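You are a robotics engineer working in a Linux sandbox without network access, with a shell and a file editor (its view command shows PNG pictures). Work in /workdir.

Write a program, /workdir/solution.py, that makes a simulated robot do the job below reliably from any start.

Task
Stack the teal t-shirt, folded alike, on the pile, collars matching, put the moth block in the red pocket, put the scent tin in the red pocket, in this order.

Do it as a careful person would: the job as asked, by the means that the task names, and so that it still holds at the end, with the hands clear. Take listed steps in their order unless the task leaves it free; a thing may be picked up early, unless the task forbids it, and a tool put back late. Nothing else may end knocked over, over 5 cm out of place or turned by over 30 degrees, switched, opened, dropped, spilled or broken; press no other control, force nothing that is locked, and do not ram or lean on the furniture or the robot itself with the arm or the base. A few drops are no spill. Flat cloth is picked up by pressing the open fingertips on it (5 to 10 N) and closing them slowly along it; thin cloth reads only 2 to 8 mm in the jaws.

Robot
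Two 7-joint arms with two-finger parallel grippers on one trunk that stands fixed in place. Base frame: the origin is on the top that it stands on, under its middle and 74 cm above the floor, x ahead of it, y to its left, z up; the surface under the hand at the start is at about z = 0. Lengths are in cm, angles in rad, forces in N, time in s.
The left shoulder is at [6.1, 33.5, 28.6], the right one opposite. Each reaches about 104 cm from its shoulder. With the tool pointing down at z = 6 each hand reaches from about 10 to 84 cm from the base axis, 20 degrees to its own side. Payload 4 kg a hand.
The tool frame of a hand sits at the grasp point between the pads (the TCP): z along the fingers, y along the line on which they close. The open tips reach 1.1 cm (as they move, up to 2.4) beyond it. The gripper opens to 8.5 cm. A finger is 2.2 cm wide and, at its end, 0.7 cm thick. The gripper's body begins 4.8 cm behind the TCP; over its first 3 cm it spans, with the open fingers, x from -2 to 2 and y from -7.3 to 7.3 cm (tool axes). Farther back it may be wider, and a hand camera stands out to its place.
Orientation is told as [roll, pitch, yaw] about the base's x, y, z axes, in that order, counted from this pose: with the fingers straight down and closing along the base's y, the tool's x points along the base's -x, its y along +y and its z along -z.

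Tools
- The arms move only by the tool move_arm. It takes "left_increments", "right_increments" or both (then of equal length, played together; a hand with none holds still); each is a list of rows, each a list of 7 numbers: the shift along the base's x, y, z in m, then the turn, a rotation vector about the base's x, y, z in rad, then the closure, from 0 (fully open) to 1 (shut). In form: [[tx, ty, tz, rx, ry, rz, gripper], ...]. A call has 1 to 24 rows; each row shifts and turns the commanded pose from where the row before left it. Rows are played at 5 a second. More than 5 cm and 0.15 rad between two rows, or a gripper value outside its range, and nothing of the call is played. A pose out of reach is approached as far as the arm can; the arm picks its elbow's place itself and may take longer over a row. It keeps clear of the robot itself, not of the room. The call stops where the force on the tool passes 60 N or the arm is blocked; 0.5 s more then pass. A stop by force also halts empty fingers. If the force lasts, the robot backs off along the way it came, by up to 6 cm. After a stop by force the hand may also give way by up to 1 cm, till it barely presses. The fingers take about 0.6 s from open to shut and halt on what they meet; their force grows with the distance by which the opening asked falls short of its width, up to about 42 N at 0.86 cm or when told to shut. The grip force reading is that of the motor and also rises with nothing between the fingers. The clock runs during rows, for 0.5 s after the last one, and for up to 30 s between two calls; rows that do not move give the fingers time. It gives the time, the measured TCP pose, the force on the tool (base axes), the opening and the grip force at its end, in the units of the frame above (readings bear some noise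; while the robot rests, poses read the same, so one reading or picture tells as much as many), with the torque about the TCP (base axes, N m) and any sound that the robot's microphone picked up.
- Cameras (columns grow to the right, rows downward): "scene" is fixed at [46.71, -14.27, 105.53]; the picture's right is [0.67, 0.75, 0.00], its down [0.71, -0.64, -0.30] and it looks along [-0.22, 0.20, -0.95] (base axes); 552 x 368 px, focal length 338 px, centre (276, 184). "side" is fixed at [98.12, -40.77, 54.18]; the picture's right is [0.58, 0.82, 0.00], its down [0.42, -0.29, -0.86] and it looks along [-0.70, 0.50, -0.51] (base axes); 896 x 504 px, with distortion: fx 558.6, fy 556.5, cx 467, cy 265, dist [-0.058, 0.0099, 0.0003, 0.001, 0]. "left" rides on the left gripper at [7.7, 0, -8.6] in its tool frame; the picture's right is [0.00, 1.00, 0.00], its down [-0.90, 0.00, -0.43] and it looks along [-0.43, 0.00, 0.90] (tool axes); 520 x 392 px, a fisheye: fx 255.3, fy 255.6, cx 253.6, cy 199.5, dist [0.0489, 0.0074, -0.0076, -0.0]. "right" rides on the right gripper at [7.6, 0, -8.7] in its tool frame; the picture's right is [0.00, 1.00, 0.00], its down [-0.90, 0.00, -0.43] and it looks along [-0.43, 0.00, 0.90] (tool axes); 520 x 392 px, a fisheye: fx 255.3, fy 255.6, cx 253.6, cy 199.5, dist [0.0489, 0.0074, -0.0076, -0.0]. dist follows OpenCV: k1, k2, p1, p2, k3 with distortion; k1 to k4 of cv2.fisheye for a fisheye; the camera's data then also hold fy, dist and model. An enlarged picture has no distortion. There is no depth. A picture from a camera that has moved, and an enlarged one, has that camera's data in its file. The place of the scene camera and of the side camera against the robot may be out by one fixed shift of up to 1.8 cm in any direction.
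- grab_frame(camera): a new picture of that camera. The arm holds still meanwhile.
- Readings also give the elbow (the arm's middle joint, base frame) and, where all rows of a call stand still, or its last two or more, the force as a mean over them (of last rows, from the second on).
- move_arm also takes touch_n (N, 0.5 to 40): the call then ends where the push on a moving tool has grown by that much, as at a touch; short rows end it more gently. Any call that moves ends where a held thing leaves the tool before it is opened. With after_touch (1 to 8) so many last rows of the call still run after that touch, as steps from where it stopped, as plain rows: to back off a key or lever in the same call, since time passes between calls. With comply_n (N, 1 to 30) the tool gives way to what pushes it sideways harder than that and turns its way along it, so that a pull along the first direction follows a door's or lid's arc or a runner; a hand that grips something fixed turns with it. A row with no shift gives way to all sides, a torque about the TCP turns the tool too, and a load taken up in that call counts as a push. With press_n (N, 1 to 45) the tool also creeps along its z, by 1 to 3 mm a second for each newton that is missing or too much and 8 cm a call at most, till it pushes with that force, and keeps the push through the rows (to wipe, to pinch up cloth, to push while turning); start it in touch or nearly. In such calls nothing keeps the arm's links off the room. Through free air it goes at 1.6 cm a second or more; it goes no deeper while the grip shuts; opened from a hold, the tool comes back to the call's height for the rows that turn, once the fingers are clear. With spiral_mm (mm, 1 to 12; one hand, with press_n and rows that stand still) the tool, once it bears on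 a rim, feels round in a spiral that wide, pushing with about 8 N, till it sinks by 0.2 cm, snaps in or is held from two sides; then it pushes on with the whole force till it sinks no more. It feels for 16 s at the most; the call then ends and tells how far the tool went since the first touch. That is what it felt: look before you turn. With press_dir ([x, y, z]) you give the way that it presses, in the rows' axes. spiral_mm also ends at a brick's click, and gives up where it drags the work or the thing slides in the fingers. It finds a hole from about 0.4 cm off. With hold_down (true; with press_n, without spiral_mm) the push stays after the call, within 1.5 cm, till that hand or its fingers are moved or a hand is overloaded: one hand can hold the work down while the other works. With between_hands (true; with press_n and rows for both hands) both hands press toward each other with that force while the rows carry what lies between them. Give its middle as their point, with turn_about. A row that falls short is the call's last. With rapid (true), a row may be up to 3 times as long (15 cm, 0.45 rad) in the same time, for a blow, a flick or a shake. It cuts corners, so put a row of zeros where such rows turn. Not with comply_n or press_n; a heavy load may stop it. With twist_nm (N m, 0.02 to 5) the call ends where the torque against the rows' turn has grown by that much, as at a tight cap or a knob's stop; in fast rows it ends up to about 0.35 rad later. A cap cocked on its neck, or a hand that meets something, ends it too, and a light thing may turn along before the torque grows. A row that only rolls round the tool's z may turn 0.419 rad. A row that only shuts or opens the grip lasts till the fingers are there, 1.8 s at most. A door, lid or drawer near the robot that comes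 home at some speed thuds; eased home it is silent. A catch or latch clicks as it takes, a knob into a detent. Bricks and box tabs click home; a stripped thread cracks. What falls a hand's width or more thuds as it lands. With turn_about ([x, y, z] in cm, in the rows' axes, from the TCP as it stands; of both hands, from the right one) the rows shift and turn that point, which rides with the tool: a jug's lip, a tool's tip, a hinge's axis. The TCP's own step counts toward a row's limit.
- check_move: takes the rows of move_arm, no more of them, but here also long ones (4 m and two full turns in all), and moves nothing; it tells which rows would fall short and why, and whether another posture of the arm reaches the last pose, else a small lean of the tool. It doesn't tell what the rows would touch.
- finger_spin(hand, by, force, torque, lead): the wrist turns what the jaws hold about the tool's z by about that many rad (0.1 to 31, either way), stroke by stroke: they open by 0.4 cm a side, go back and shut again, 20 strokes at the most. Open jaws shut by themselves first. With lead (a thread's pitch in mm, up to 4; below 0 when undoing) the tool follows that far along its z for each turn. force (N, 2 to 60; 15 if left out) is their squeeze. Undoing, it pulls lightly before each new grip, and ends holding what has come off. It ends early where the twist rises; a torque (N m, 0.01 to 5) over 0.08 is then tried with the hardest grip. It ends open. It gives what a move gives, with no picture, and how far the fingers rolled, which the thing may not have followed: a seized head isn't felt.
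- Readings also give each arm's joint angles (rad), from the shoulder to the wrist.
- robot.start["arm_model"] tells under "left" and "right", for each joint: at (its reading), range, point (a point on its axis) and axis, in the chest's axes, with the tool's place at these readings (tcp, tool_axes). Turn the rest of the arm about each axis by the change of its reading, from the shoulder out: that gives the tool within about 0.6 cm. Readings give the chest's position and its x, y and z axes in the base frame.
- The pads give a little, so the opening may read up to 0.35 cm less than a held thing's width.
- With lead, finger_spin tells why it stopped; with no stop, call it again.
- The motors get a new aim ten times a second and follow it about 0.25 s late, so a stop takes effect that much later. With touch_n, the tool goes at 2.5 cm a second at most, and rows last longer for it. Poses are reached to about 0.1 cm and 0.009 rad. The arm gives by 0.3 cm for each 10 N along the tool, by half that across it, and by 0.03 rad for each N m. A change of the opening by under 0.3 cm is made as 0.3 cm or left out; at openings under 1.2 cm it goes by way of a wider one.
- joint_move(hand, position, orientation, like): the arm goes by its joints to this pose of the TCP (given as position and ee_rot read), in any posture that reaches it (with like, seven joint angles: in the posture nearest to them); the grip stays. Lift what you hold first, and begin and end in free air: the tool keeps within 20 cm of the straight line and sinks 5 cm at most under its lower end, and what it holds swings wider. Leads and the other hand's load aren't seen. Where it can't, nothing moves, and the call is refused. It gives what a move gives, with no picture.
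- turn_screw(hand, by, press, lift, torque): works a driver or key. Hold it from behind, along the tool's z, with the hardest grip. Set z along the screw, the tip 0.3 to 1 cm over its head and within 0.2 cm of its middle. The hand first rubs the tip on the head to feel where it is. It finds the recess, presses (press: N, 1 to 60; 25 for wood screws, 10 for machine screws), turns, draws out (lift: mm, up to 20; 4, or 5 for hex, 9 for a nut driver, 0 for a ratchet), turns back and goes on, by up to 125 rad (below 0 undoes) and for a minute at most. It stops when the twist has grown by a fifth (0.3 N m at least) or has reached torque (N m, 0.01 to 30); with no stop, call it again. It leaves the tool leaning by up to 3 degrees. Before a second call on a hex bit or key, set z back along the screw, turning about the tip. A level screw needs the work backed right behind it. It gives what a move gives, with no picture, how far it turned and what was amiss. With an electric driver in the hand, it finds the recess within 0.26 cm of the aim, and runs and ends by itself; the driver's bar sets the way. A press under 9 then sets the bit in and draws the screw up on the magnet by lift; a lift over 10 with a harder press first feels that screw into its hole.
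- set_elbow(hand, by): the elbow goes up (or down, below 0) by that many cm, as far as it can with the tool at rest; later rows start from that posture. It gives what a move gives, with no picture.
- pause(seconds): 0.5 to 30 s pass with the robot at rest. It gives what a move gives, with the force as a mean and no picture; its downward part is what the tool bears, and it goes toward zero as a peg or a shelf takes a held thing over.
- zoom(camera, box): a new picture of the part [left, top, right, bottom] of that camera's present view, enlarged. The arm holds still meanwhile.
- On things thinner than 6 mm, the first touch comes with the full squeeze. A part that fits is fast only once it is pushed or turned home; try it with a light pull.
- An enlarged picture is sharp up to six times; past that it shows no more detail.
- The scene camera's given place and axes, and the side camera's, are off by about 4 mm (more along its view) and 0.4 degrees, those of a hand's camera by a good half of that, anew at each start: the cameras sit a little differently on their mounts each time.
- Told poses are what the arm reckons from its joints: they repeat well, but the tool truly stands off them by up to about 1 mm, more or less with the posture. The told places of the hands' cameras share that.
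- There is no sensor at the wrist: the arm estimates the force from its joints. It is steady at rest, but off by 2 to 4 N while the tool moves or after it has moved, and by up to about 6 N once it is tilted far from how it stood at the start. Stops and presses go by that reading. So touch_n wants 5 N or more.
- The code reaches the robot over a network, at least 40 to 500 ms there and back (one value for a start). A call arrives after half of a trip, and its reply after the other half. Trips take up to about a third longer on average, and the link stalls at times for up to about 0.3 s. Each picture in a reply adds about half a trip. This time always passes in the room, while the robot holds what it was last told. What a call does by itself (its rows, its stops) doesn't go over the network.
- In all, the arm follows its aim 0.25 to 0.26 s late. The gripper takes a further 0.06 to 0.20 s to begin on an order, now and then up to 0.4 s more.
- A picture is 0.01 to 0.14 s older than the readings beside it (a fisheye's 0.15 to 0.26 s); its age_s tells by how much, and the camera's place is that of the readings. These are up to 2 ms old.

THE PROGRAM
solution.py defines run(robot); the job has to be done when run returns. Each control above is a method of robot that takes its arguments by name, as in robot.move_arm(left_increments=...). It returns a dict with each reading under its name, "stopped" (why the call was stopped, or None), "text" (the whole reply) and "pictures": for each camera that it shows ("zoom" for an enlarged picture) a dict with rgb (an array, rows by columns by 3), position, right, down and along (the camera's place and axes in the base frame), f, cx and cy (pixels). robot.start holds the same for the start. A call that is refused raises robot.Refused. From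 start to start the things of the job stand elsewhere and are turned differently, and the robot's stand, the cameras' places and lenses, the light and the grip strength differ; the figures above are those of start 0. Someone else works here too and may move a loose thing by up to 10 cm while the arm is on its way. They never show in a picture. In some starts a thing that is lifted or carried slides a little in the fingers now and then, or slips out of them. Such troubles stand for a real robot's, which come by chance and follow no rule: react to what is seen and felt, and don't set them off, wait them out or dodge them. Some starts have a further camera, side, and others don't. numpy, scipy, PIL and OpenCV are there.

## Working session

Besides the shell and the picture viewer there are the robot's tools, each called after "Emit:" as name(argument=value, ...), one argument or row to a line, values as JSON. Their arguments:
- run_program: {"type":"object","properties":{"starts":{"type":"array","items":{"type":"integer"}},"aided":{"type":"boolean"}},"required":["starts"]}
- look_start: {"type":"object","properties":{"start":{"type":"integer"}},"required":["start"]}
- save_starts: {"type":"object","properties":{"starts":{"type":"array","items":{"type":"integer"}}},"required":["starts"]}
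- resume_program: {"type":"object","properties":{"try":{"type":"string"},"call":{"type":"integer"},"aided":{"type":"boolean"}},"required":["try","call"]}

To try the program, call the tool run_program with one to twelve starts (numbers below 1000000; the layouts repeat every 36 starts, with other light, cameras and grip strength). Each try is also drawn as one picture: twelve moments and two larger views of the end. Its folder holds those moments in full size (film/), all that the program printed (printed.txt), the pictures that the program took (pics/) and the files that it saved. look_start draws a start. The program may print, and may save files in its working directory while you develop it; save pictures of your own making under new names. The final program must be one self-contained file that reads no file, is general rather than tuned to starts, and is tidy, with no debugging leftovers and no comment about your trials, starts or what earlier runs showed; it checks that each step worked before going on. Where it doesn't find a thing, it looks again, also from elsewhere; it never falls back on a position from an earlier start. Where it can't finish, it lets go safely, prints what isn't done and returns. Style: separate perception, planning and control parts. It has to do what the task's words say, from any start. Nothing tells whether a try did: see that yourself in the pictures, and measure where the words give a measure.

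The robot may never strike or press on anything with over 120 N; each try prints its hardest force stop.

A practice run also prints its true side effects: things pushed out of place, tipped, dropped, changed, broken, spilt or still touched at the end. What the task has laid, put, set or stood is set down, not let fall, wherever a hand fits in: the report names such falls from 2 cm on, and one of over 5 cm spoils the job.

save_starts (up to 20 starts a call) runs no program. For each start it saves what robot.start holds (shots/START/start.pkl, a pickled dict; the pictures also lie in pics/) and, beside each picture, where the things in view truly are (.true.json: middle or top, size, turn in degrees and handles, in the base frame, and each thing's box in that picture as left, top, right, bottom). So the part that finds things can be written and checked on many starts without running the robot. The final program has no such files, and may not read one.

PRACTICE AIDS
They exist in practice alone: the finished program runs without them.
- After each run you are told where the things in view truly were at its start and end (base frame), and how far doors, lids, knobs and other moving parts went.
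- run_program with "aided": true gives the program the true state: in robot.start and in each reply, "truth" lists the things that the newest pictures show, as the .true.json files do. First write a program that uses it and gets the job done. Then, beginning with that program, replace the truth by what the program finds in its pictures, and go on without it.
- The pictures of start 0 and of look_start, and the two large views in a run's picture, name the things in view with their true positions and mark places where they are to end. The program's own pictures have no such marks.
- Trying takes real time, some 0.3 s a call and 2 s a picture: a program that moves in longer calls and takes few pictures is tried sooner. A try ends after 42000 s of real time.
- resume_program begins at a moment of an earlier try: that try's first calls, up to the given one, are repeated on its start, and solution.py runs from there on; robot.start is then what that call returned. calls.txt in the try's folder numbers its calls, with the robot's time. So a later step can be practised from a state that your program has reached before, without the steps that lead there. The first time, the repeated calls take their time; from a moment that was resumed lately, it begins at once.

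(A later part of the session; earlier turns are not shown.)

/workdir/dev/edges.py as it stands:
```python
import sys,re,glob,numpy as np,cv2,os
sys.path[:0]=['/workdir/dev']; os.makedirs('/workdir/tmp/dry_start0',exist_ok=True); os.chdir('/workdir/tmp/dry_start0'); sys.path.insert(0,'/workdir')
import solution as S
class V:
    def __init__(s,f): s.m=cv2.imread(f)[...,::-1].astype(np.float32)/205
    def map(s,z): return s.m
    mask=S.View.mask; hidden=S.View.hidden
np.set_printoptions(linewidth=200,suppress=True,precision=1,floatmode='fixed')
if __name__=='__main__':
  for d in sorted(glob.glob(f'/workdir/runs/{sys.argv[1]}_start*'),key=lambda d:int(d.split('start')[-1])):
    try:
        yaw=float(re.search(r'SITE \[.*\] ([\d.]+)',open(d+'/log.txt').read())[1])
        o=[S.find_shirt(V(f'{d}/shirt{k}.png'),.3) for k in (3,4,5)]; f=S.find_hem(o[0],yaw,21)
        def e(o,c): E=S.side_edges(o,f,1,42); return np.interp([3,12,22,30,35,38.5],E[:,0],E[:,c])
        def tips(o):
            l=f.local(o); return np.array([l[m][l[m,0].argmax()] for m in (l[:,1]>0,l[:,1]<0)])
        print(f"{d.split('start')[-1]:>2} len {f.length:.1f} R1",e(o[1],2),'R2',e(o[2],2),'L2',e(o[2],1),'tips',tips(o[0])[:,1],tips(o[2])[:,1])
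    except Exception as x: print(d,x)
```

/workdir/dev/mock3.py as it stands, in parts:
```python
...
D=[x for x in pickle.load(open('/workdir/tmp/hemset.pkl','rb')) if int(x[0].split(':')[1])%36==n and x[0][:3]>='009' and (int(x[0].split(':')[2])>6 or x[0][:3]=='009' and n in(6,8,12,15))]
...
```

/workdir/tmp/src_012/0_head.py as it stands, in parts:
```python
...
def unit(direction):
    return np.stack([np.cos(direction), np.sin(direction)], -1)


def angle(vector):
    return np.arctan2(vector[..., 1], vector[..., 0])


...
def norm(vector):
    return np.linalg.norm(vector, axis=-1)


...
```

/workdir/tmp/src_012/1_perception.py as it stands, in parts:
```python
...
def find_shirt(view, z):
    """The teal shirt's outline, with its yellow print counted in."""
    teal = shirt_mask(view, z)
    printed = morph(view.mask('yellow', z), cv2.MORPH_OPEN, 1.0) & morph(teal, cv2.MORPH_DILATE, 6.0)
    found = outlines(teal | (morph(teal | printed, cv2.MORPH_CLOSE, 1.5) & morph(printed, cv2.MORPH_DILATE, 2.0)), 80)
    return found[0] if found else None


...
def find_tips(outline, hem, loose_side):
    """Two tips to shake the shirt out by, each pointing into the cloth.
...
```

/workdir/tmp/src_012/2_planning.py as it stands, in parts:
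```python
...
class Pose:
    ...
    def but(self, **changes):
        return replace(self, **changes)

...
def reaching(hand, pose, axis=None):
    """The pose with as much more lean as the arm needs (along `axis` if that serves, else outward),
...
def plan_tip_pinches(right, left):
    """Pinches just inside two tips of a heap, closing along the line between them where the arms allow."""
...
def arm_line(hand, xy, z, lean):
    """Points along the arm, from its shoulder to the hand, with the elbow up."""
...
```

```bash
cd /workdir; cat > tmp/e22.py <<'E'
import sys,glob,numpy as np
sys.path[:0]=['/workdir/dev']
from edges import S,V
np.set_printoptions(linewidth=200,suppress=True,precision=1)
o=S.find_shirt(V('/workdir/runs/011_start37/shirt1.png'),.3); c0=np.array([50.7,38.8]); a0=S.angle(np.array([12.9,15.9]))
def gap(P): 
    L,R=(S.arm_line(h,P[h].xy[None],3.0,P[h].lean[None])[0] for h in S.HANDS); D=S.norm(L[:,None]-R[None]); i,j=np.unravel_index(D.argmin(),D.shape); return f'{D.min()-9.2:.1f}({i},{j})'
for deg,x,y in((5,29,40),(5,32,40),(20,29,40),(35,29,40),(10,29,30),(10,32,50),(20,26,40),(51,29.7,40.8)):
    t=np.radians(deg)-a0; p=(o-c0)@np.array([[np.cos(t),np.sin(t)],[-np.sin(t),np.cos(t)]])+[x,y]
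    P={h:q.pose for h,q in S.plan_tip_pinches(*S.find_tips(p,None,np.zeros(2))).items()}
    print(deg,x,y,{h:(q.xy,round(float(q.heading),2),q.lean) for h,q in P.items()})
    for name,(r,l) in dict(right=(1,0),left=(0,1),both=(1,1)).items():
        row=[]
        for a in (0,.15,.3,.45,.6):
            try: row.append(gap({'right':S.reaching('right',P['right'].but(lean=P['right'].lean-a*r*S.unit(P['right'].heading))),'left':S.reaching('left',P['left'].but(lean=P['left'].lean+a*l*S.unit(P['left'].heading)))}))
            except S.Trouble: row.append('x')
        print('   ',name,*row)
E
python3 tmp/e22.py; diff dev/mock2.py dev/mock3.py | head -60
```

```text
5 29 40 {'right': (array([18.5, 39.8]), 1.4, array([0.0, 0.1])), 'left': (array([38.7, 42.1]), -1.48, array([ 0.0, -0.0]))}
    right -2.4(2,12) -2.3(2,13) -2.4(2,12) -2.2(2,13) -2.3(2,12)
    left -2.4(2,12) -2.4(2,13) -2.7(2,13) -2.8(2,13) -2.9(2,13)
    both -2.4(2,12) -2.4(2,13) -2.6(2,13) -2.7(2,13) -2.8(2,13)
5 32 40 {'right': (array([21.5, 39.8]), 1.36, array([0.0, 0.1])), 'left': (array([41.7, 42.1]), -1.48, array([ 0.0, -0.0]))}
    right -0.8(2,12) -0.8(2,12) -0.7(2,12) -0.8(2,12) -0.7(2,12)
    left -0.8(2,12) -0.6(2,13) -0.8(2,13) -0.9(2,13) -0.9(2,13)
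    both -0.8(2,12) -0.6(2,13) -0.7(2,13) -0.9(2,13) -0.8(2,13)
20 29 40 {'right': (array([18.9, 37.1]), 1.39, array([0.0, 0.0])), 'left': (array([37.8, 44.5]), -1.22, array([ 0.0, -0.0]))}
    right -1.6(2,13) -1.6(2,13) -1.6(2,13) -1.6(2,13) -1.5(2,13)
    left -1.6(2,13) -1.5(2,13) -1.4(2,13) -1.3(2,13) -1.0(2,13)
    both -1.6(2,13) -1.5(2,13) -1.3(2,13) -1.1(2,13) -0.9(2,13)
35 29 40 {'right': (array([20.0, 34.6]), -0.96, array([ 0.0, -0.0])), 'left': (array([36.3, 46.7]), -0.96, array([ 0.0, -0.0]))}
    right -0.2(2,13) 3.7(2,13) 8.3(2,13) 12.1(0,19) 13.6(20,20)
    left -0.2(2,13) 0.4(2,13) 0.9(2,13) 1.5(2,13) 2.1(2,13)
    both -0.2(2,13) 4.5(2,13) 9.3(1,16) 12.1(0,19) 14.5(0,20)
10 29 30 {'right': (array([18.5, 28.9]), -1.39, array([ 0.0, -0.0])), 'left': (array([38.5, 32.9]), -1.39, array([ 0.0, -0.0]))}
    right -0.7(2,13) 3.3(2,13) 7.9(2,13) 11.5(0,19) 13.6(20,20)
    left -0.7(2,13) -0.1(2,13) 0.5(2,13) 1.0(2,13) 1.7(2,13)
    both -0.7(2,13) 4.1(2,13) 8.8(1,16) 11.5(0,19) 13.9(0,20)
10 32 50 {'right': (array([21.5, 48.9]), 1.38, array([0.1, 0.4])), 'left': (array([41.5, 52.9]), -1.39, array([ 0.0, -0.0]))}
    right -0.3(2,13) -0.4(2,13) -0.3(2,13) -0.4(2,13) -0.3(2,13)
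    left -0.3(2,13) -0.2(2,13) -0.2(2,13) -0.1(2,13) 0.0(2,13)
    both -0.3(2,13) -0.3(2,13) -0.1(2,13) -0.2(2,13) 0.1(2,13)
20 26 40 {'right': (array([15.9, 37.1]), 1.43, array([0.0, 0.0])), 'left': (array([34.8, 44.5]), -1.22, array([ 0.0, -0.0]))}
    right -3.1(2,13) -3.2(2,13) -3.1(2,13) -3.2(2,13) -3.1(2,13)
    left -3.1(2,13) -3.2(2,13) -3.2(2,13) -3.2(2,13) -2.9(2,13)
    both -3.1(2,13) -3.2(2,13) -3.2(2,13) -3.0(2,13) -2.8(2,13)
51 29.7 40.8 {'right': (array([22.5, 33.1]), -0.68, array([ 0.0, -0.0])), 'left': (array([34.9, 49.2]), -0.68, array([ 0.0, -0.0]))}
    right 2.8(2,13) 7.4(2,13) 11.8(20,20) 12.6(20,20) 13.6(20,20)
    left 2.8(2,13) 3.6(2,13) 4.3(2,13) 5.1(2,13) 5.9(1,15)
    both 2.8(2,13) 8.3(2,13) 13.3(0,19) 15.9(0,20) 18.2(0,20)
93,110c93,107
< def after(name,fn):
<     old=getattr(S.Job,name)
<     def new(self,*a): r=old(self,*a); fn(self,*a); return r
<     setattr(S.Job,name,new)
< after('shake_out',lambda j,*o:M.put(S.Frame(j.shirt_at+[4.5,-13.5],1.65),OUT))
< after('trail_out',lambda j,*a:M.put(S.Frame(j.shirt_at+[-6,8],1.5),np.c_[24*np.cos(np.arange(0,6.28,.05)),8*np.sin(np.arange(0,6.28,.05))]))
< after('lay_flat',lambda j,*a:M.put(j.flat,FLAT))
< def folded(j,o,f,fold,hw=float(os.environ.get('HW',8.4))):
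<     side=fold.side
<     L=f.local(M.shirt[:,:2]); L[:,1]=side*np.minimum(side*L[:,1],hw); M.put(f,L)
< after('fold_side',folded)
< after('double',lambda j,o,f:M.put(S.Frame(f.at(8),f.yaw),np.vstack([a+np.linspace(0,1,30)[:,None]*(b-a) for a,b in zip(BOX,np.roll(BOX,-1,0))]),1.))
< for nm in('transfer',): after(nm,lambda j,*a:M.put(j.pile,np.vstack([a+np.linspace(0,1,30)[:,None]*(b-a) for a,b in zip(BOX,np.roll(BOX,-1,0))]),5.8))
< import io,contextlib; o=io.StringIO()
< with contextlib.redirect_stdout(o): S.run(M)
< site=[l for l in open('log.txt') if l.startswith('SITE')]
< print(n,o.getvalue().replace('\n',' | ')[-700:],site and site[0][5:-1],f"clock {M.s['clock']:.0f}")
< for k,v in M.worst.items(): print('    ',k,v[1])
---
> 
> D=[x for x in pickle.load(open('/workdir/tmp/hemset.pkl','rb')) if int(x[0].split(':')[1])%36==n and x[0][:3]>='009' and (int(x[0].split(':')[2])>6 or x[0][:3]=='009' and n in(6,8,12,15))]
> J=S.Job(M); J.survey(); S.Job.hook=lambda *a:None; used=[]
> for nm in('shake_out','fetch','lay_flat','fold_side'):
>     def wrapit(old,nm=nm):
>         def new(self,*a): used.append(nm+str({h:p.pose.xy.round().tolist() for h,p in a[-1].items()}).replace("'",'')); return old(self,*a)
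>         return new
>     setattr(S.Job,nm,wrapit(getattr(S.Job,nm)))
> last=None
> for name,o,T,p in D:
>     if last is not None and abs(S.area(o)-last)<8: continue
>     last=S.area(o); M.shirt=np.c_[o,np.full(len(o),.3)]; J.forget_shape(o.mean(0)); J.loose_side=np.array([0,-1]); J.trails_due=0; J.times_shaken=0; M.worst={}; used.clear(); S.shows_front=lambda *a:p>18
>     try: J.advance_shirt(False)
>     except S.Trouble as t: used.append(str(t)); J.arms.let_go()
>     print(name,T['lies_open'],*used,*[f'{k[0][:5]}/{k[1]} {v[1]}' for k,v in M.worst.items() if k[1] not in('arms','lmast','rmast') or v[0]>-1.5])
```

```bash
cd /workdir && ls && wc -l src/* && cat dev/build.py && cat src/0_head.py
```

```text
dev
montage.py
pics
runs
shots
solution.py
src
start0
tmp
   96 src/0_head.py
  313 src/1_perception.py
  466 src/2_planning.py
  141 src/3_control.py
  399 src/4_job.py
 1415 total
"""build.py final | dev [variants.py]"""
import sys,glob
s=''.join(open(f).read() for f in sorted(glob.glob('/workdir/src/[0-9]_*.py')))
if sys.argv[1]=='dev': s+=open('/workdir/dev/tail.py').read().replace('#VARIANTS#',open(sys.argv[2]).read() if len(sys.argv)>2 else '')
open('/workdir/solution.py','w').write(s)
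"""Fold the teal t-shirt onto the pile, then put the moth block and the scent tin in the red pocket.

The shirt is shaken out by its cuffs, laid face down by its hem, folded in at both sides and
doubled over with the collar on top. Then it is lifted by its fold and trailed onto the pile.
Lengths are in cm and angles in rad, in the robot's base frame.
"""
from contextlib import suppress
from dataclasses import dataclass, field, replace

import cv2
import numpy as np
from scipy.optimize import least_squares
from scipy.spatial.transform import Rotation

HANDS = ('left', 'right')
SIDE = {'left': 1, 'right': -1}
OTHER = {'left': 'right', 'right': 'left'}
SHOULDER = {'left': np.array([6.0, 33.5, 28.6]), 'right': np.array([6.0, -33.5, 28.6])}
UPPER_ARM, FOREARM, WRIST_TO_TIP, TCP_TO_TIP = 42.1, 31.4, 33.35, 2.4
ARM_RADIUS, WRIST_TURN, FULL_GAP = 4.6, 2.88, 8.5
KNUCKLE_HEIGHT, KNUCKLE_SPAN = 9.0, 11.8

SHIRT_LENGTH, CUFF_SPAN, HEM_SPAN, SLEEVE_STATION = 43.5, 40.3, 30.9, 28.0
SHIRT_SHAPE = ((-4.5, 15), (0, 16), (21, 16), (23, 20.5), (31, 22), (36, 18), (SHIRT_LENGTH, 6))
PILE_LENGTH, PILE_WIDTH, PILE_TOP = 22.9, 18.9, 4.8
POCKET_SIZE, POCKET_RIM, POCKET_FLOOR = (26.8, 6.8), 3.6, 0.6
TRAY_SIZE = (28.3, 32.0)
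DISH_SIZE, DISH_FLOOR = (19.0, 8.5), 0.4


class Trouble(Exception):
    """A step did not go as planned."""


def unit(direction):
    return np.stack([np.cos(direction), np.sin(direction)], -1)


def angle(vector):
    return np.arctan2(vector[..., 1], vector[..., 0])


def wrap(turn, period=2 * np.pi):
    return (turn + period / 2) % period - period / 2


def perp(vector):
    return np.stack([-vector[..., 1], vector[..., 0]], -1)


def norm(vector):
    return np.linalg.norm(vector, axis=-1)


@dataclass
class Frame:
    """A place on the table with a direction: `along` it, and `across` to its left."""
    origin: np.ndarray
    yaw: float
    length: float = 0.0
    width: float = 0.0

    @property
    def along(self):
        return unit(self.yaw)

    @property
    def across(self):
        return perp(self.along)

    def at(self, along, across=0.0):
        return self.origin + along * self.along + across * self.across

    def local(self, points):
        offset = points - self.origin
        return np.stack([offset @ self.along, offset @ self.across], -1)

    def distance(self, points):
        """How far points lie outside the rectangle centred on the origin (negative inside)."""
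        over = np.abs(self.local(points)) - [self.length / 2, self.width / 2]
        return norm(np.maximum(over, 0)) + np.minimum(over.max(-1), 0)


@dataclass(frozen=True)
class Item:
    name: str
    colour: str
    length: float
    width: float
    height: float
    is_round: bool
    label_width: float


BLOCK = Item('moth block', 'brick', 5.0, 3.0, 2.2, False, 0.0)
TIN = Item('scent tin', 'purple', 3.6, 3.6, 2.4, True, 1.0)
```

```bash
cd /workdir && cat src/2_planning.py
```

```text
# ------------------------------------------------------------------------------- planning

LEANS = np.array(sorted(np.arange(-1.0, 1.4, 0.02), key=abs))
UPRIGHT = np.zeros(2)
MAST = Frame(np.array([2.0, 0.0]), 0.0, 4.2, 4.2)
SLANT = 0.6


@dataclass(frozen=True)
class SideFold:
    """How far from the shirt's middle each hand turns it over, how far the sleeve goes towards
    the hem, how high the hands let go, and how far each strokes the cloth as it does."""
    side: int
    mirror: dict
    hemward: float
    end_height: float
    sweep: dict


FIRST_FOLD = SideFold(-1, {'right': 9.0, 'left': 8.9}, 1.2, 1.1, {'right': 3.0, 'left': 5.0})
SECOND_FOLD = SideFold(1, {'right': 9.5, 'left': 9.45}, 0.0, 2.4, {'right': 1.5, 'left': 3.0})


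@dataclass
class Pose:
    """A hand: where its shut fingertips are, the heading of its camera side, the lean of its
    fingers (a level vector as long as the angle, pointing where the tips do) and its opening."""
    xy: np.ndarray
    z: float
    heading: float
    lean: np.ndarray = field(default_factory=lambda: UPRIGHT)
    gap: float = 0.0

    def but(self, **changes):
        return replace(self, **changes)

    def moved(self, shift=0.0, rise=0.0, **changes):
        return replace(self, xy=self.xy + shift, z=self.z + rise, **changes)

    def towards(self, other, share):
        return Pose(**{key: value + (getattr(other, key) - value) * share for key, value in vars(self).items()})

    @property
    def rotation(self):
        return leaning(self.lean) * Rotation.from_euler('z', self.heading + np.pi)

    @property
    def tcp(self):
        return np.r_[self.xy, self.z] + TCP_TO_TIP * self.rotation.apply([0, 0, 1])


@dataclass
class Pinch:
    """An open hand on the cloth, and its slide while it shuts, which keeps one finger in place."""
    pose: Pose
    slide: np.ndarray


@dataclass
class Table:
    far: float
    left: float
    obstacles: list

    def room(self, points):
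        """How far points are from obstacles; cloth may lie somewhat nearer to the table's edges."""
        edges = [self.far + 2 - points[..., 0], self.left + 2 - points[..., 1]]
        return np.min(edges + [obstacle.distance(points) for obstacle in self.obstacles], 0)


def leaning(lean):
    return Rotation.from_rotvec([lean[1], -lean[0], 0])


def bearing(hand, xy):
    return angle(xy - SHOULDER[hand][:2])


def within_reach(hand, xy, z, lean):
    """Whether the arm, with its elbow up, reaches these fingertip places with room to spare."""
    tilt = norm(lean)
    level = np.sinc(tilt / np.pi)[..., None] * lean
    out = xy - WRIST_TO_TIP * level - SHOULDER[hand][:2]
    up = z + WRIST_TO_TIP * np.cos(tilt) - SHOULDER[hand][2]
    radius = norm(out) + 1e-6
    span = np.hypot(radius, up)
    bend = np.arccos(np.clip((span ** 2 + FOREARM ** 2 - UPPER_ARM ** 2) / (2 * span * FOREARM), -1, 1))
    pitch = np.arctan2(up, radius) - bend
    wrist = np.cos(pitch) * (out * level).sum(-1) / radius - np.sin(pitch) * np.cos(tilt)
    return (span > 26.3) & (span < 71.5) & (radius > 14) & (wrist > np.cos(1.9))


def least_lean(hand, xy, z, axis, base=UPRIGHT):
    """The smallest lean along `axis`, on top of `base`, that brings a place within reach."""
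    fits = within_reach(hand, xy[..., None, :], z, base + LEANS[:, None] * axis[..., None, :])
    return np.where(fits.any(-1), LEANS[fits.argmax(-1)], np.inf)


def reaching(hand, pose, axis=None):
    """The pose with as much more lean as the arm needs (along `axis` if that serves, else outward),
    and turned no farther than the wrist can."""
    for way in ([] if axis is None else [axis]) + [unit(bearing(hand, pose.xy))]:
        amount = least_lean(hand, pose.xy, pose.z, way, pose.lean)
        if np.isfinite(amount):
            lean = pose.lean + amount * way
            out = bearing(hand, pose.xy - WRIST_TO_TIP * np.sinc(norm(lean) / np.pi) * lean)
            return pose.but(lean=lean, heading=np.clip(pose.heading, out - WRIST_TURN, out + WRIST_TURN))
    raise Trouble(f'the {hand} hand cannot reach {np.round(pose.xy)}')


def kept_apart(poses, ways, span=KNUCKLE_SPAN):
    """Both hands, leaning their fingertips inward along `ways` till their knuckles clear each other."""
    for _ in range(12):
        left, right = (poses[hand].xy - KNUCKLE_HEIGHT * poses[hand].lean for hand in HANDS)
        if norm(left - right) > span:
            break
        poses = {hand: reaching(hand, pose.but(lean=pose.lean + 0.03 * ways[hand])) for hand, pose in poses.items()}
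    return poses


def look_pose(hand, xy, z):
    return reaching(hand, Pose(np.asarray(xy, float) - [5, 0], z, 0.0, np.array([0.12, 0]), FULL_GAP))


def plan_pinch(hand, anchor, inward, gap, near_heading):
    """A pinch with one finger on `anchor` and the other closing on it in the direction `inward`.

    The hand leans only about its closing line, so that both fingertips bear on the table."""
    heading = near_heading + wrap(inward + np.pi / 2 - near_heading, np.pi)
    heading = bearing(hand, anchor) + wrap(heading - bearing(hand, anchor))
    pose = Pose(anchor - unit(inward) * gap / 2, 0.5, heading, gap=gap)
    return Pinch(reaching(hand, pose, unit(heading)), unit(inward) * (gap / 2 - 0.25))


def plan_tip_pinches(right, left):
    """Pinches just inside two tips of a heap, closing along the line between them where the arms allow."""
    line = angle(left.origin - right.origin)
    pinches = {}
    for hand, tip, depth in (('right', right, 1.8), ('left', left, 2.2)):
        point = tip.at(depth)
        heading = line - np.pi / 2 if within_reach(hand, point, 0.5, UPRIGHT) else bearing(hand, point)
        pinches[hand] = plan_plain_pinch(hand, point, heading, tip.along)
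    return pinches


def plan_plain_pinch(hand, point, heading, inward):
    pose = reaching(hand, Pose(point - 0.3 * inward, 0.5, heading, gap=4.0), unit(heading))
    return Pinch(pose, 0.6 * inward)


def plan_single_pinch(outline, table, favoured):
    """One hand and its pinch at an end of the cloth, towards the `favoured` side and clear of other things."""
    offsets = outline - outline.mean(0)
    inward = -offsets / norm(offsets)[:, None]
    points = outline + 1.8 * inward
    best = np.argmax(3 * np.minimum(table.room(points), 4) + 0.3 * norm(offsets) + offsets @ favoured)
    hand = 'left' if points[best, 1] > -20 else 'right'
    return {hand: plan_plain_pinch(hand, points[best], bearing(hand, points[best]), inward[best])}


def plan_hem_pinches(outline, hem, is_face_up):
    """Pinches at the hem's corners, the way round that lays the shirt on its face."""
    facing = wrap(hem.yaw + np.pi * is_face_up)
    if abs(facing) > 2.2:
        raise Trouble('the hem cannot be taken that way round')
    pinches = {}
    for hand in HANDS:
        side = SIDE[OTHER[hand] if is_face_up else hand]
        anchor = corner_of(outline, hem, -1, side) + 2.2 * hem.along - 1.6 * side * hem.across
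        pinches[hand] = plan_pinch(hand, anchor, hem.yaw, 3.2, facing - np.copysign(np.pi / 2, facing))
    return pinches


def plan_side_pinches(outline, shirt, side):
    """The right hand takes the hem's corner on this side of the shirt, the left hand the sleeve."""
    inward = shirt.yaw - side * np.pi / 2
    corner = corner_of(outline, shirt, -1, side) + 2.2 * shirt.along + 2.2 * unit(inward)
    sleeve = side_edges(outline, shirt, SLEEVE_STATION - 1, SLEEVE_STATION + 1.1)[:, 1 if side > 0 else 2]
    reach = np.abs(sleeve).mean()
    return {'right': plan_pinch('right', corner, inward, 3.4, shirt.yaw),
            'left': plan_pinch('left', shirt.at(SLEEVE_STATION, side * (reach - 2.6)), inward, 3.8, shirt.yaw)}


def plan_shoulder_pinches(outline, strip):
    """Pinches that close slantwise on the two shoulders of the folded strip."""
    pinches = {}
    for hand, side in SIDE.items():
        outward = strip.yaw + side * SLANT
        anchor = corner_of(outline, strip, 1, side) - 2.7 * unit(outward) - 0.9 * side * strip.across
        pinches[hand] = plan_pinch(hand, anchor, outward + np.pi, 4.2, outward + side * np.pi / 2)
    poses = {hand: pinch.pose for hand, pinch in pinches.items()}
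    poses = kept_apart(poses, {hand: -unit(pose.heading) for hand, pose in poses.items()}, KNUCKLE_SPAN + 2.1)
    return {hand: Pinch(poses[hand], pinches[hand].slide) for hand in HANDS}


def plan_fold_pinches(outline, packet, bite):
    pinches = {}
    for hand, side in SIDE.items():
        anchor = corner_of(outline, packet, 1, side) - bite * packet.along - 1.8 * side * packet.across
        pinches[hand] = plan_pinch(hand, anchor, packet.yaw + np.pi, bite + 2.0, packet.yaw + side * np.pi / 2)
    return pinches


def abreast(held, middle, facing, span, z, turn):
    """Both hands side by side, facing one way, each turned by `turn` from its pose in `held`."""
    return {hand: reaching(hand, Pose(middle + side * span / 2 * perp(unit(facing)), z, held[hand].heading + turn))
            for hand, side in SIDE.items()}


def stance(held):
    """The middle of two hands, the way that they face, and their span."""
    line = held['left'].xy - held['right'].xy
    return (held['left'].xy + held['right'].xy) / 2, angle(perp(-line)), norm(line)


def plan_approach(above):
    """Higher poses from which the hands close in on their places, with room for each arm to swing there."""
    _, facing, span = stance(above)
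    poses = {}
    for hand, pose in above.items():
        crossing = np.clip(-SIDE[hand] * pose.xy[1] - 12, 0, 14)
        aside = max(9 - span / 2, 0) * perp(unit(facing)) + [0, crossing]
        poses[hand] = reaching(hand, pose.moved(SIDE[hand] * aside, 8.0))
    return poses


def choose_lane(table):
    """The right end of a clear lane across the table."""
    x = min(table.far - 25, 46.0)
    shirt_end = np.array([[x - 13, 8], [x + 4, 8], [x + 18, 11]])
    y = next((y for y in range(-12, 20) if table.room(shirt_end + [0, y]).min() > 5), 0)
    return np.array([x, y], float)


def plan_hoist(held, place, span, z):
    """Lift the shirt and hold it over a place, across the lane, with the left hand farther out."""
    middle, facing, width = stance(held)
    turn = -np.pi / 2 - facing
    return [{hand: reaching(hand, pose.but(z=10.0)) for hand, pose in held.items()},
            abreast(held, (middle + place) / 2, facing + 0.3 * turn, (width + span) / 2, z - 2, 0.3 * turn),
            abreast(held, place, -np.pi / 2, span, z, turn)]


def plan_drag(held, shift):
    """Draw the hanging shirt leftward along the lane while letting it down."""
    middle, facing, span = stance(held)
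    stops = [abreast(held, middle + [0, 0.12 * shift], facing, span, held['left'].z - 7, 0),
             abreast(held, middle + [0, shift], facing, min(span - 1, 38), 3, 0)]
    stops[-1]['right'] = reaching('right', stops[-1]['right'].but(lean=np.array([0, 0.35])))
    return stops


def plan_trail(hand, held, table):
    """Lift the shirt clear with one hand and trail it out leftward along the lane."""
    first = choose_lane(table) + [-6, 4]
    last = np.array([first[0], min(first[1] + (54 if hand == 'left' else 42), table.left - 5)])
    stops = ((held.xy, 46), (first, 55), (0.93 * first + 0.07 * last, 46), (0.1 * first + 0.9 * last, 4), (last, 1.5))
    return [{hand: reaching(hand, Pose(xy, z, bearing(hand, xy)))} for xy, z in stops]


def arm_line(hand, xy, z, lean):
    """Points along the arm, from its shoulder to the hand, with the elbow up."""
    tilt = norm(lean)
    tip = np.c_[xy, np.full(len(xy), z)]
    wrist = tip + WRIST_TO_TIP * np.c_[-np.sinc(tilt / np.pi)[:, None] * lean, np.cos(tilt)]
    span = norm(wrist - SHOULDER[hand])[:, None]
    out = (wrist - SHOULDER[hand]) / span
    up = np.array([0, 0, 1]) - out[:, 2:] * out
    part = (span ** 2 + UPPER_ARM ** 2 - FOREARM ** 2) / (2 * span)
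    elbow = SHOULDER[hand] + part * out + np.sqrt(np.maximum(UPPER_ARM ** 2 - part ** 2, 0)) * up / norm(up)[:, None]
    joints = [np.broadcast_to(SHOULDER[hand], tip.shape), elbow, wrist, (wrist + tip) / 2]
    return np.stack([a + (b - a) * share for a, b in zip(joints, joints[1:]) for share in np.linspace(0, 1, 7)], 1)


def arm_gap(left, right):
    return norm(left[:, :, None] - right[:, None]).min((1, 2)) - 2 * ARM_RADIUS


def if_feasible(table, plan, *arguments):
    """The two pinches that `plan` gives, if they are in reach and clear of each other and of other things."""
    try:
        pinches = plan(*arguments)
    except Trouble:
        return None
    poses = {hand: pinches[hand].pose for hand in HANDS}
    gap = arm_gap(*(arm_line(hand, pose.xy[None], 3.0, pose.lean[None]) for hand, pose in poses.items()))[0]
    room = min(table.room(pose.xy) for pose in poses.values())
    return pinches if gap > 1.5 and room > 3.2 and stance(poses)[2] > 17 else None


def strain(grips):
    """How awkward it is for both hands to be at their places at once, each leaning along its axis."""
    cost, lines = 0.0, {}
    for hand, (xy, axis) in grips.items():
        lean = np.clip(least_lean(hand, xy, 0.5, axis), -1.5, 1.5)
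        cost += lean ** 2 + 0.5 * np.maximum(15.5 - norm(xy - SHOULDER[OTHER[hand]][:2]), 0) ** 2
        lines[hand] = arm_line(hand, xy, 3.0, lean[:, None] * axis)
    mast = np.min([MAST.distance(line[..., :2]).min(1) for line in lines.values()], 0) - ARM_RADIUS
    return cost + 0.02 * np.maximum(5 - np.minimum(arm_gap(*lines.values()), mast), 0) ** 2


def choose_folding_site(table):
    """Where the hem's middle is to lie, and the shirt's direction: in the clear and in easy reach."""
    grid = np.meshgrid(np.arange(16, 38.0), np.arange(-8, 28.0), np.arange(0, 0.75, 0.1))
    x, y, yaw = (values.ravel() for values in grid)
    sites = Frame(np.c_[x, y], yaw)
    room = np.min([table.room(sites.at(a, share * np.interp(a, *zip(*SHIRT_SHAPE))))
                   for a in np.linspace(SHIRT_SHAPE[0][0], SHIRT_LENGTH, 13) for share in np.linspace(-1, 1, 7)], 0)
    clear = room > min(3.0, room.max() - 1.0)
    sites, room = Frame(sites.origin[clear], yaw[clear]), room[clear]
    cost = np.maximum(3.5 - room, 0) ** 2 - 0.002 * np.minimum(room, 6)
    cost += 0.1 * (sites.yaw - 0.3) ** 2 + 1e-4 * (sites.origin[:, 1] - 2) ** 2
    hem = {hand: sites.at(-1, side * 14.5) for hand, side in SIDE.items()}
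    cost += 0.3 * strain({hand: (xy, unit(bearing(hand, xy))) for hand, xy in hem.items()})
    for side in SIDE.values():
        cost += strain({'right': (sites.at(2, side * 15), sites.along),
                        'left': (sites.at(SLEEVE_STATION, side * 19.5), sites.along)})
    cost += strain({hand: (sites.at(40.5, side * 8.5), perp(unit(sites.yaw + side * SLANT)))
                    for hand, side in SIDE.items()})
    cost += 3 * np.maximum(sites.yaw + np.pi / 2 - SLANT - bearing('left', sites.at(-3, 9)) - 2.6, 0) ** 2
    best = cost.argmin()
    return Frame(sites.origin[best], sites.yaw[best])


def plan_lay_flat(held, hem, site):
    """Lift the shirt by its hem, turn it to the site and draw it back, so that it trails out flat."""
    middle, facing, span = stance(held)
    turn = wrap(site.yaw - facing)
    above = (middle + 12 * hem.along) * 0.6 + site.at(46) * 0.4
    lift = [abreast(held, middle + 8 * hem.along, facing, span, 18, 0),
            abreast(held, above, facing + turn / 2, span + 0.5, 44, turn / 2),
            abreast(held, site.at(48), site.yaw, span + 1, 45, turn)]
    lay = [abreast(held, site.at(station), site.yaw, span + stretch, z, turn)
           for station, z, stretch in ((44, 38, 1), (26, 20, 1), (6, 3, 0.5), (2, 0.7, 0))]
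    return lift, lay


def plan_side_fold(held, shirt, fold):
    """Arcs that turn one side of the shirt over.

    The shoulders are folded a little narrower than the hem, since they spread again while the shirt hangs."""
    hemward = {'right': 0.0, 'left': fold.hemward}
    stops = []
    for phase in np.linspace(0, np.pi, 7)[1:]:
        stops.append({})
        for hand, pose in held.items():
            radius = fold.side * shirt.local(pose.xy)[1] - fold.mirror[hand]
            shift = -(fold.side * radius * shirt.across + hemward[hand] / 2 * shirt.along) * (1 - np.cos(phase))
            rise = max(0.8 * radius, 2.5) * np.sin(phase) + fold.end_height * phase / np.pi
            stops[-1][hand] = reaching(hand, pose.moved(shift, rise))
    return stops


def sweeping(hand, pose, way, sweep, lift=0.0):
    """A release in which the hand opens towards the cloth's free edge and strokes the pinched tuck flat."""
    return [reaching(hand, pose.moved(way * shift, lift + rise, gap=5.0))
            for shift, rise in ((2.3, 0), (2.3 + sweep, 0.3), (3.0 + sweep, 7))]


def plan_fold_release(hand, pose, frame):
    """As the fingers open they rise clear of the packet, the more so if they lean, lest they drag it along."""
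    dip = 2.5 * abs(pose.lean @ frame.along) + 1.1 * abs(pose.lean @ frame.across)
    return sweeping(hand, pose, frame.along, 2.0, 1.2 + dip)


def by_shoulders(held, middle, facing, z, bend):
    """Both hands at the shoulders of the folded strip, turned so that the cloth leaves them untwisted.

    `bend` goes from -1 (the strip lies behind them) by 0 (it hangs) to 1 (it lies ahead)."""
    span = stance(held)[2] + 0.6 + 1.4 * max(bend, 0)
    poses = {}
    for hand, side in SIDE.items():
        xy = middle + side * span / 2 * perp(unit(facing))
        heading = facing + side * (np.pi / 2 - bend * SLANT)
        hanging = SLANT * unit(facing - side * np.pi / 2)
        lying = UPRIGHT if bend > 0 else held[hand].lean
        poses[hand] = reaching(hand, Pose(xy, z, heading, hanging + abs(bend) * (lying - hanging)))
    return kept_apart(poses, {hand: -side * perp(unit(facing)) for hand, side in SIDE.items()})


def plan_doubling(held, strip):
    """Carry the shoulders over to the hem's end, so that the strip doubles into a packet as long as the pile."""
    start, across = strip.local(stance(held)[0])
    fold = strip.length - PILE_LENGTH - 0.9
    end = fold - PILE_LENGTH + strip.length - start - 2.4
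    top = 0.85 * (start - fold)
    skew = wrap(stance(held)[1] - strip.yaw)
    stops = ((start - 2, 6, -0.7), (start - 9, 0.7 * top, -0.3), (fold + 1, top, 0), (fold - 7, 0.75 * top, 0.3),
             (end + 2.5, 5.0, 0.8), (end, 1.4, 1))
    return [by_shoulders(held, strip.at(station, across), strip.yaw - bend * skew, z, bend)
            for station, z, bend in stops]


def by_fold(held, packet, frame, station, z):
    """Both hands as they hold the packet's fold, brought to a station along a frame."""
    grip = packet.local(stance(held)[0])[0]
    poses = {}
    for hand, side in SIDE.items():
        along, across = packet.local(held[hand].xy)
        xy = frame.at(station + along - grip, across + 0.3 * side)
        poses[hand] = reaching(hand, Pose(xy, z, frame.yaw + side * np.pi / 2))
    return poses


def plan_packet_lift(held, packet):
    hang = packet.local(stance(held)[0])[0]
    return [by_fold(held, packet, packet, hang - back, z)
            for back, z in ((1.5, 5), (7, 13), (10, hang + PILE_TOP + 3))]


def plan_stacking(held, packet, pile):
    """Hang the packet before the pile's collar end, then trail it out towards the far edge."""
    hang = packet.local(stance(held)[0])[0]
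    collar_end = replace(pile, origin=pile.at(0.3 - packet.length / 2))
    stops = ((-3.5, hang + 2.5), (-1, hang - 1.2), (4.5, hang - 4), (hang - 6, 6.5), (hang - 2.5, 3.2), (hang, 2.0))
    return [by_fold(held, packet, collar_end, station, PILE_TOP + z) for station, z in stops]


def plan_pats(pile):
    """Straight down and up again with the open fingertips, all over the stacked shirt."""
    poses = []
    for side in SIDE.values():
        for station in (8.8, 4.8, 0.8, -3.2, -7.7)[::side]:
            down = Pose(pile.at(station, side * 4.2), PILE_TOP + 0.7, pile.yaw, gap=5.0)
            up = reaching('right', down.moved(rise=4.8), pile.along)
            poses += [up, up, down.but(lean=up.lean), down.but(lean=up.lean), up, up]
    return poses


def plan_collar_pinch(outline, pile):
    """The right hand on the stacked shirt's collar, where the hem does not lie under it."""
    tip = pile.local(corner_of(outline, pile, -1, -0.4))
    point = pile.at(*np.clip(tip + [3.0, 0], [-9, -7], [9, 7]))
    return {'right': plan_plain_pinch('right', point, pile.yaw, pile.across)}


def choose_stations(pocket, taken):
    """Places along the pocket, those first that are well clear of what already lies in it."""
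    return sorted((3.0, -6.0, 7.5), key=lambda at: -min([6.0] + [norm(pocket.at(at) - xy) for xy in taken]))


def plan_grasp(item, place, floor):
    """The right hand round an item, closing along its length and leaning as little as it can."""
    outward = bearing('right', place.origin)
    headings = outward + (np.array([0, 0.3, -0.3, 0.6, -0.6]) if item.is_round
                          else wrap(place.yaw + np.array([1, -1]) * np.pi / 2 - outward))
    leans = least_lean('right', np.tile(place.origin, (len(headings), 1)), 1.0, unit(headings))
    best = np.argmin(np.abs(leans) + 0.05 * np.abs(headings - outward))
    if not np.isfinite(leans[best]):
        raise Trouble(f'the {item.name} is out of reach')
    z = floor + 0.3 + 1.1 * abs(np.sin(leans[best]))
    return Pose(place.origin, z, headings[best], leans[best] * unit(headings[best]), item.length + 2.0)


def plan_delivery(held, floor, pocket, pile, station):
    """The way from a grasp to just over the pocket, entering by its near end, and the pose to let go in."""
    away = pocket.across * -np.sign(pocket.local(pile.origin)[1])
    lean = held.lean @ unit(held.heading)
    heading = angle(away if lean < 0.05 else -away)
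    down = Pose(pocket.at(station), held.z - floor + POCKET_FLOOR, heading, lean * unit(heading), held.gap)
    low, high = held.but(z=held.z + 2.5), down.moved(rise=POCKET_RIM + 1.0)
    gate = high.but(xy=pocket.at(-pocket.length / 2 - 6))
    way = [low.towards(gate, share).but(z=high.z) for share in np.linspace(0.25, 1, 4)]
    return [reaching('right', pose) for pose in [low, *way, high]], down
```

```bash
cd /workdir && cat src/3_control.py
```

```text
# -------------------------------------------------------------------------------- control

class Arms:
    """Moves the two hands through poses and reads what they feel and see."""

    def __init__(self, robot):
        self.robot = robot
        self.reading = robot.start
        self.gap = {hand: self.width(hand) for hand in HANDS}
        self.pinched = {}

    def width(self, hand):
        return self.reading[f'{hand}_grip_width']

    def pose(self, hand):
        rotation = Rotation.from_euler('xyz', self.reading[f'{hand}_ee_rot'])
        fingers = rotation.apply([0, 0, -1])
        lean = fingers[:2] / np.sinc(np.arccos(np.clip(-fingers[2], -1, 1)) / np.pi)
        tip = np.array(self.reading[f'{hand}_position']) + TCP_TO_TIP * fingers
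        heading = angle((leaning(lean).inv() * rotation).apply([-1, 0, 0]))
        by_wrist = bearing(hand, tip[:2]) - SIDE[hand] * self.reading[f'{hand}_joint angles'][6]
        return Pose(tip[:2], tip[2], by_wrist + wrap(heading - by_wrist), lean, self.gap[hand])

    def poses(self):
        return {hand: self.pose(hand) for hand in HANDS}

    def look(self, hand):
        return View(self.robot.grab_frame(camera=hand)['pictures'][hand])

    def swing(self, hand, pose):
        """Takes an empty hand through free air to a pose, with its elbow up."""
        out = bearing(hand, pose.xy - WRIST_TO_TIP * pose.lean)
        posture = [-SIDE[hand] * out, 0.4, 0, 1.6, 0, 0.9, -SIDE[hand] * (pose.heading - out)]
        try:
            self.reading = self.robot.joint_move(hand=hand, position=pose.tcp.tolist(),
                                                 orientation=pose.rotation.as_euler('xyz').tolist(),
                                                 like=[float(joint) for joint in posture])
        except self.robot.Refused:
            self.follow({hand: pose})

    @staticmethod
    def rows_between(start, goal, step, count):
        """Equally many rows for each hand, at least `count` and none longer than `step`."""
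        while True:
            rows = {}
            for hand in start:
                path = [start[hand].towards(goal[hand], share) for share in np.linspace(0, 1, count + 1)]
                rows[hand] = np.array([[*(b.tcp - a.tcp) / 100, *(b.rotation * a.rotation.inv()).as_rotvec(),
                                        np.clip(1 - b.gap / FULL_GAP, 0, 1)] for a, b in zip(path, path[1:])])
            every = np.vstack(list(rows.values()))
            turning = max(abs(goal[hand].heading - start[hand].heading) for hand in start) / count
            excess = max(norm(every[:, :3]).max() * 100 / step, norm(every[:, 3:6]).max() / 0.148, turning)
            if excess <= 1:
                return rows
            count = max(count + 1, int(count * excess))

    def follow(self, *stops, step=4.9, counts=(), **options):
        """Moves one or both hands through stops; `counts` are the least rows for the first legs."""
        now = {hand: self.pose(hand) for hand in stops[0]}
        rows = {hand: [] for hand in now}
        for index, stop in enumerate(stops):
            leg = self.rows_between(now, stop, step, counts[index] if index < len(counts) else 1)
            for hand in rows:
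                rows[hand] += leg[hand].tolist()
            now = stop
        for first in range(0, len(next(iter(rows.values()))), 24):
            self.reading = self.robot.move_arm(
                **{f'{hand}_increments': rows[hand][first:first + 24] for hand in rows}, **options)
            self.gap.update({hand: pose.gap for hand, pose in now.items()})
            if self.reading['stopped']:
                if 'touch_n' not in options:
                    raise Trouble(f'a move was stopped: {self.reading["stopped"]}')
                return

    def miss(self, goals):
        """How far the hands are from where they should be."""
        return max(norm(self.pose(hand).tcp - goal.tcp) for hand, goal in goals.items())

    def rise(self, z, hands=HANDS):
        low = {hand: reaching(hand, self.pose(hand).but(z=z)) for hand in hands if self.pose(hand).z < z - 1}
        if low:
            self.follow(low)

    def holds_cloth(self, hand):
        return self.gap[hand] == 0 and self.width(hand) > 0.08

    def pinch(self, pinches, surface):
        """Lowers the open fingertips onto the cloth and shuts them along it under a light push."""
        empty = pinches
        for attempt in range(3):
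            down = {hand: pinch.pose.moved(0.3 * attempt * pinch.slide).but(
                z=surface + 0.7 + 1.1 * np.sin(norm(pinch.pose.lean))) for hand, pinch in empty.items()}
            if attempt:
                self.follow({hand: self.pose(hand).moved(rise=3.0) for hand in down},
                            {hand: pose.moved(rise=3.0) for hand, pose in down.items()})
            self.follow(down)
            if self.miss(down) > 1.2:
                raise Trouble('the hands did not get to the cloth')
            now = {hand: self.pose(hand) for hand in empty}
            shut = {hand: now[hand].moved(pinch.slide, gap=0.0) for hand, pinch in empty.items()}
            self.follow(now, shut, counts=(4, 5), press_n=7)
            self.pinched = {hand: self.pose(hand) for hand in pinches}
            empty = {hand: pinch for hand, pinch in pinches.items() if not self.holds_cloth(hand)}
            if not empty:
                return self.pinched
        raise Trouble('the fingers caught no cloth')

    def carry(self, stops, **options):
        self.follow(*stops, **options)
        for hand in stops[0]:
            if not self.holds_cloth(hand):
                raise Trouble(f'the {hand} hand has lost the cloth')

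    def stretch(self, limit):
        """Draws the hands apart in small steps till the cloth between them is taut."""
        pulls = []
        while len(pulls) < 2 or pulls[-1] < min(pulls) + 1.5 or pulls[-1] < 2.0:
            _, facing, span = stance(self.poses())
            if span > limit:
                return
            leftward = perp(unit(facing))
            self.carry([{hand: reaching(hand, pose.moved(0.4 * SIDE[hand] * leftward))
                         for hand, pose in self.poses().items()}])
            pulls.append(np.mean([-SIDE[hand] * (self.reading[f'{hand}_ft_force'][:2] @ leftward) for hand in HANDS]))

    def release(self, paths):
        self.follow(*(dict(zip(paths, poses)) for poses in zip(*paths.values())), counts=(3, 2))

    def let_go(self):
        """Lowers whatever the hands still hold, opens them and lifts them clear, as far as they can go."""
        for hand, pose in self.poses().items():
            if pose.gap < self.width(hand) - 0.08 and pose.z > 2.5:
                with suppress(Trouble):
                    self.follow({hand: reaching(hand, pose.but(z=1.0))}, touch_n=10)
        with suppress(Trouble):
            self.follow({hand: pose.but(gap=min(max(self.width(hand) + 1.5, 5.0), FULL_GAP))
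                         for hand, pose in self.poses().items()}, counts=(3,))
        with suppress(Trouble):
            self.rise(16)
```

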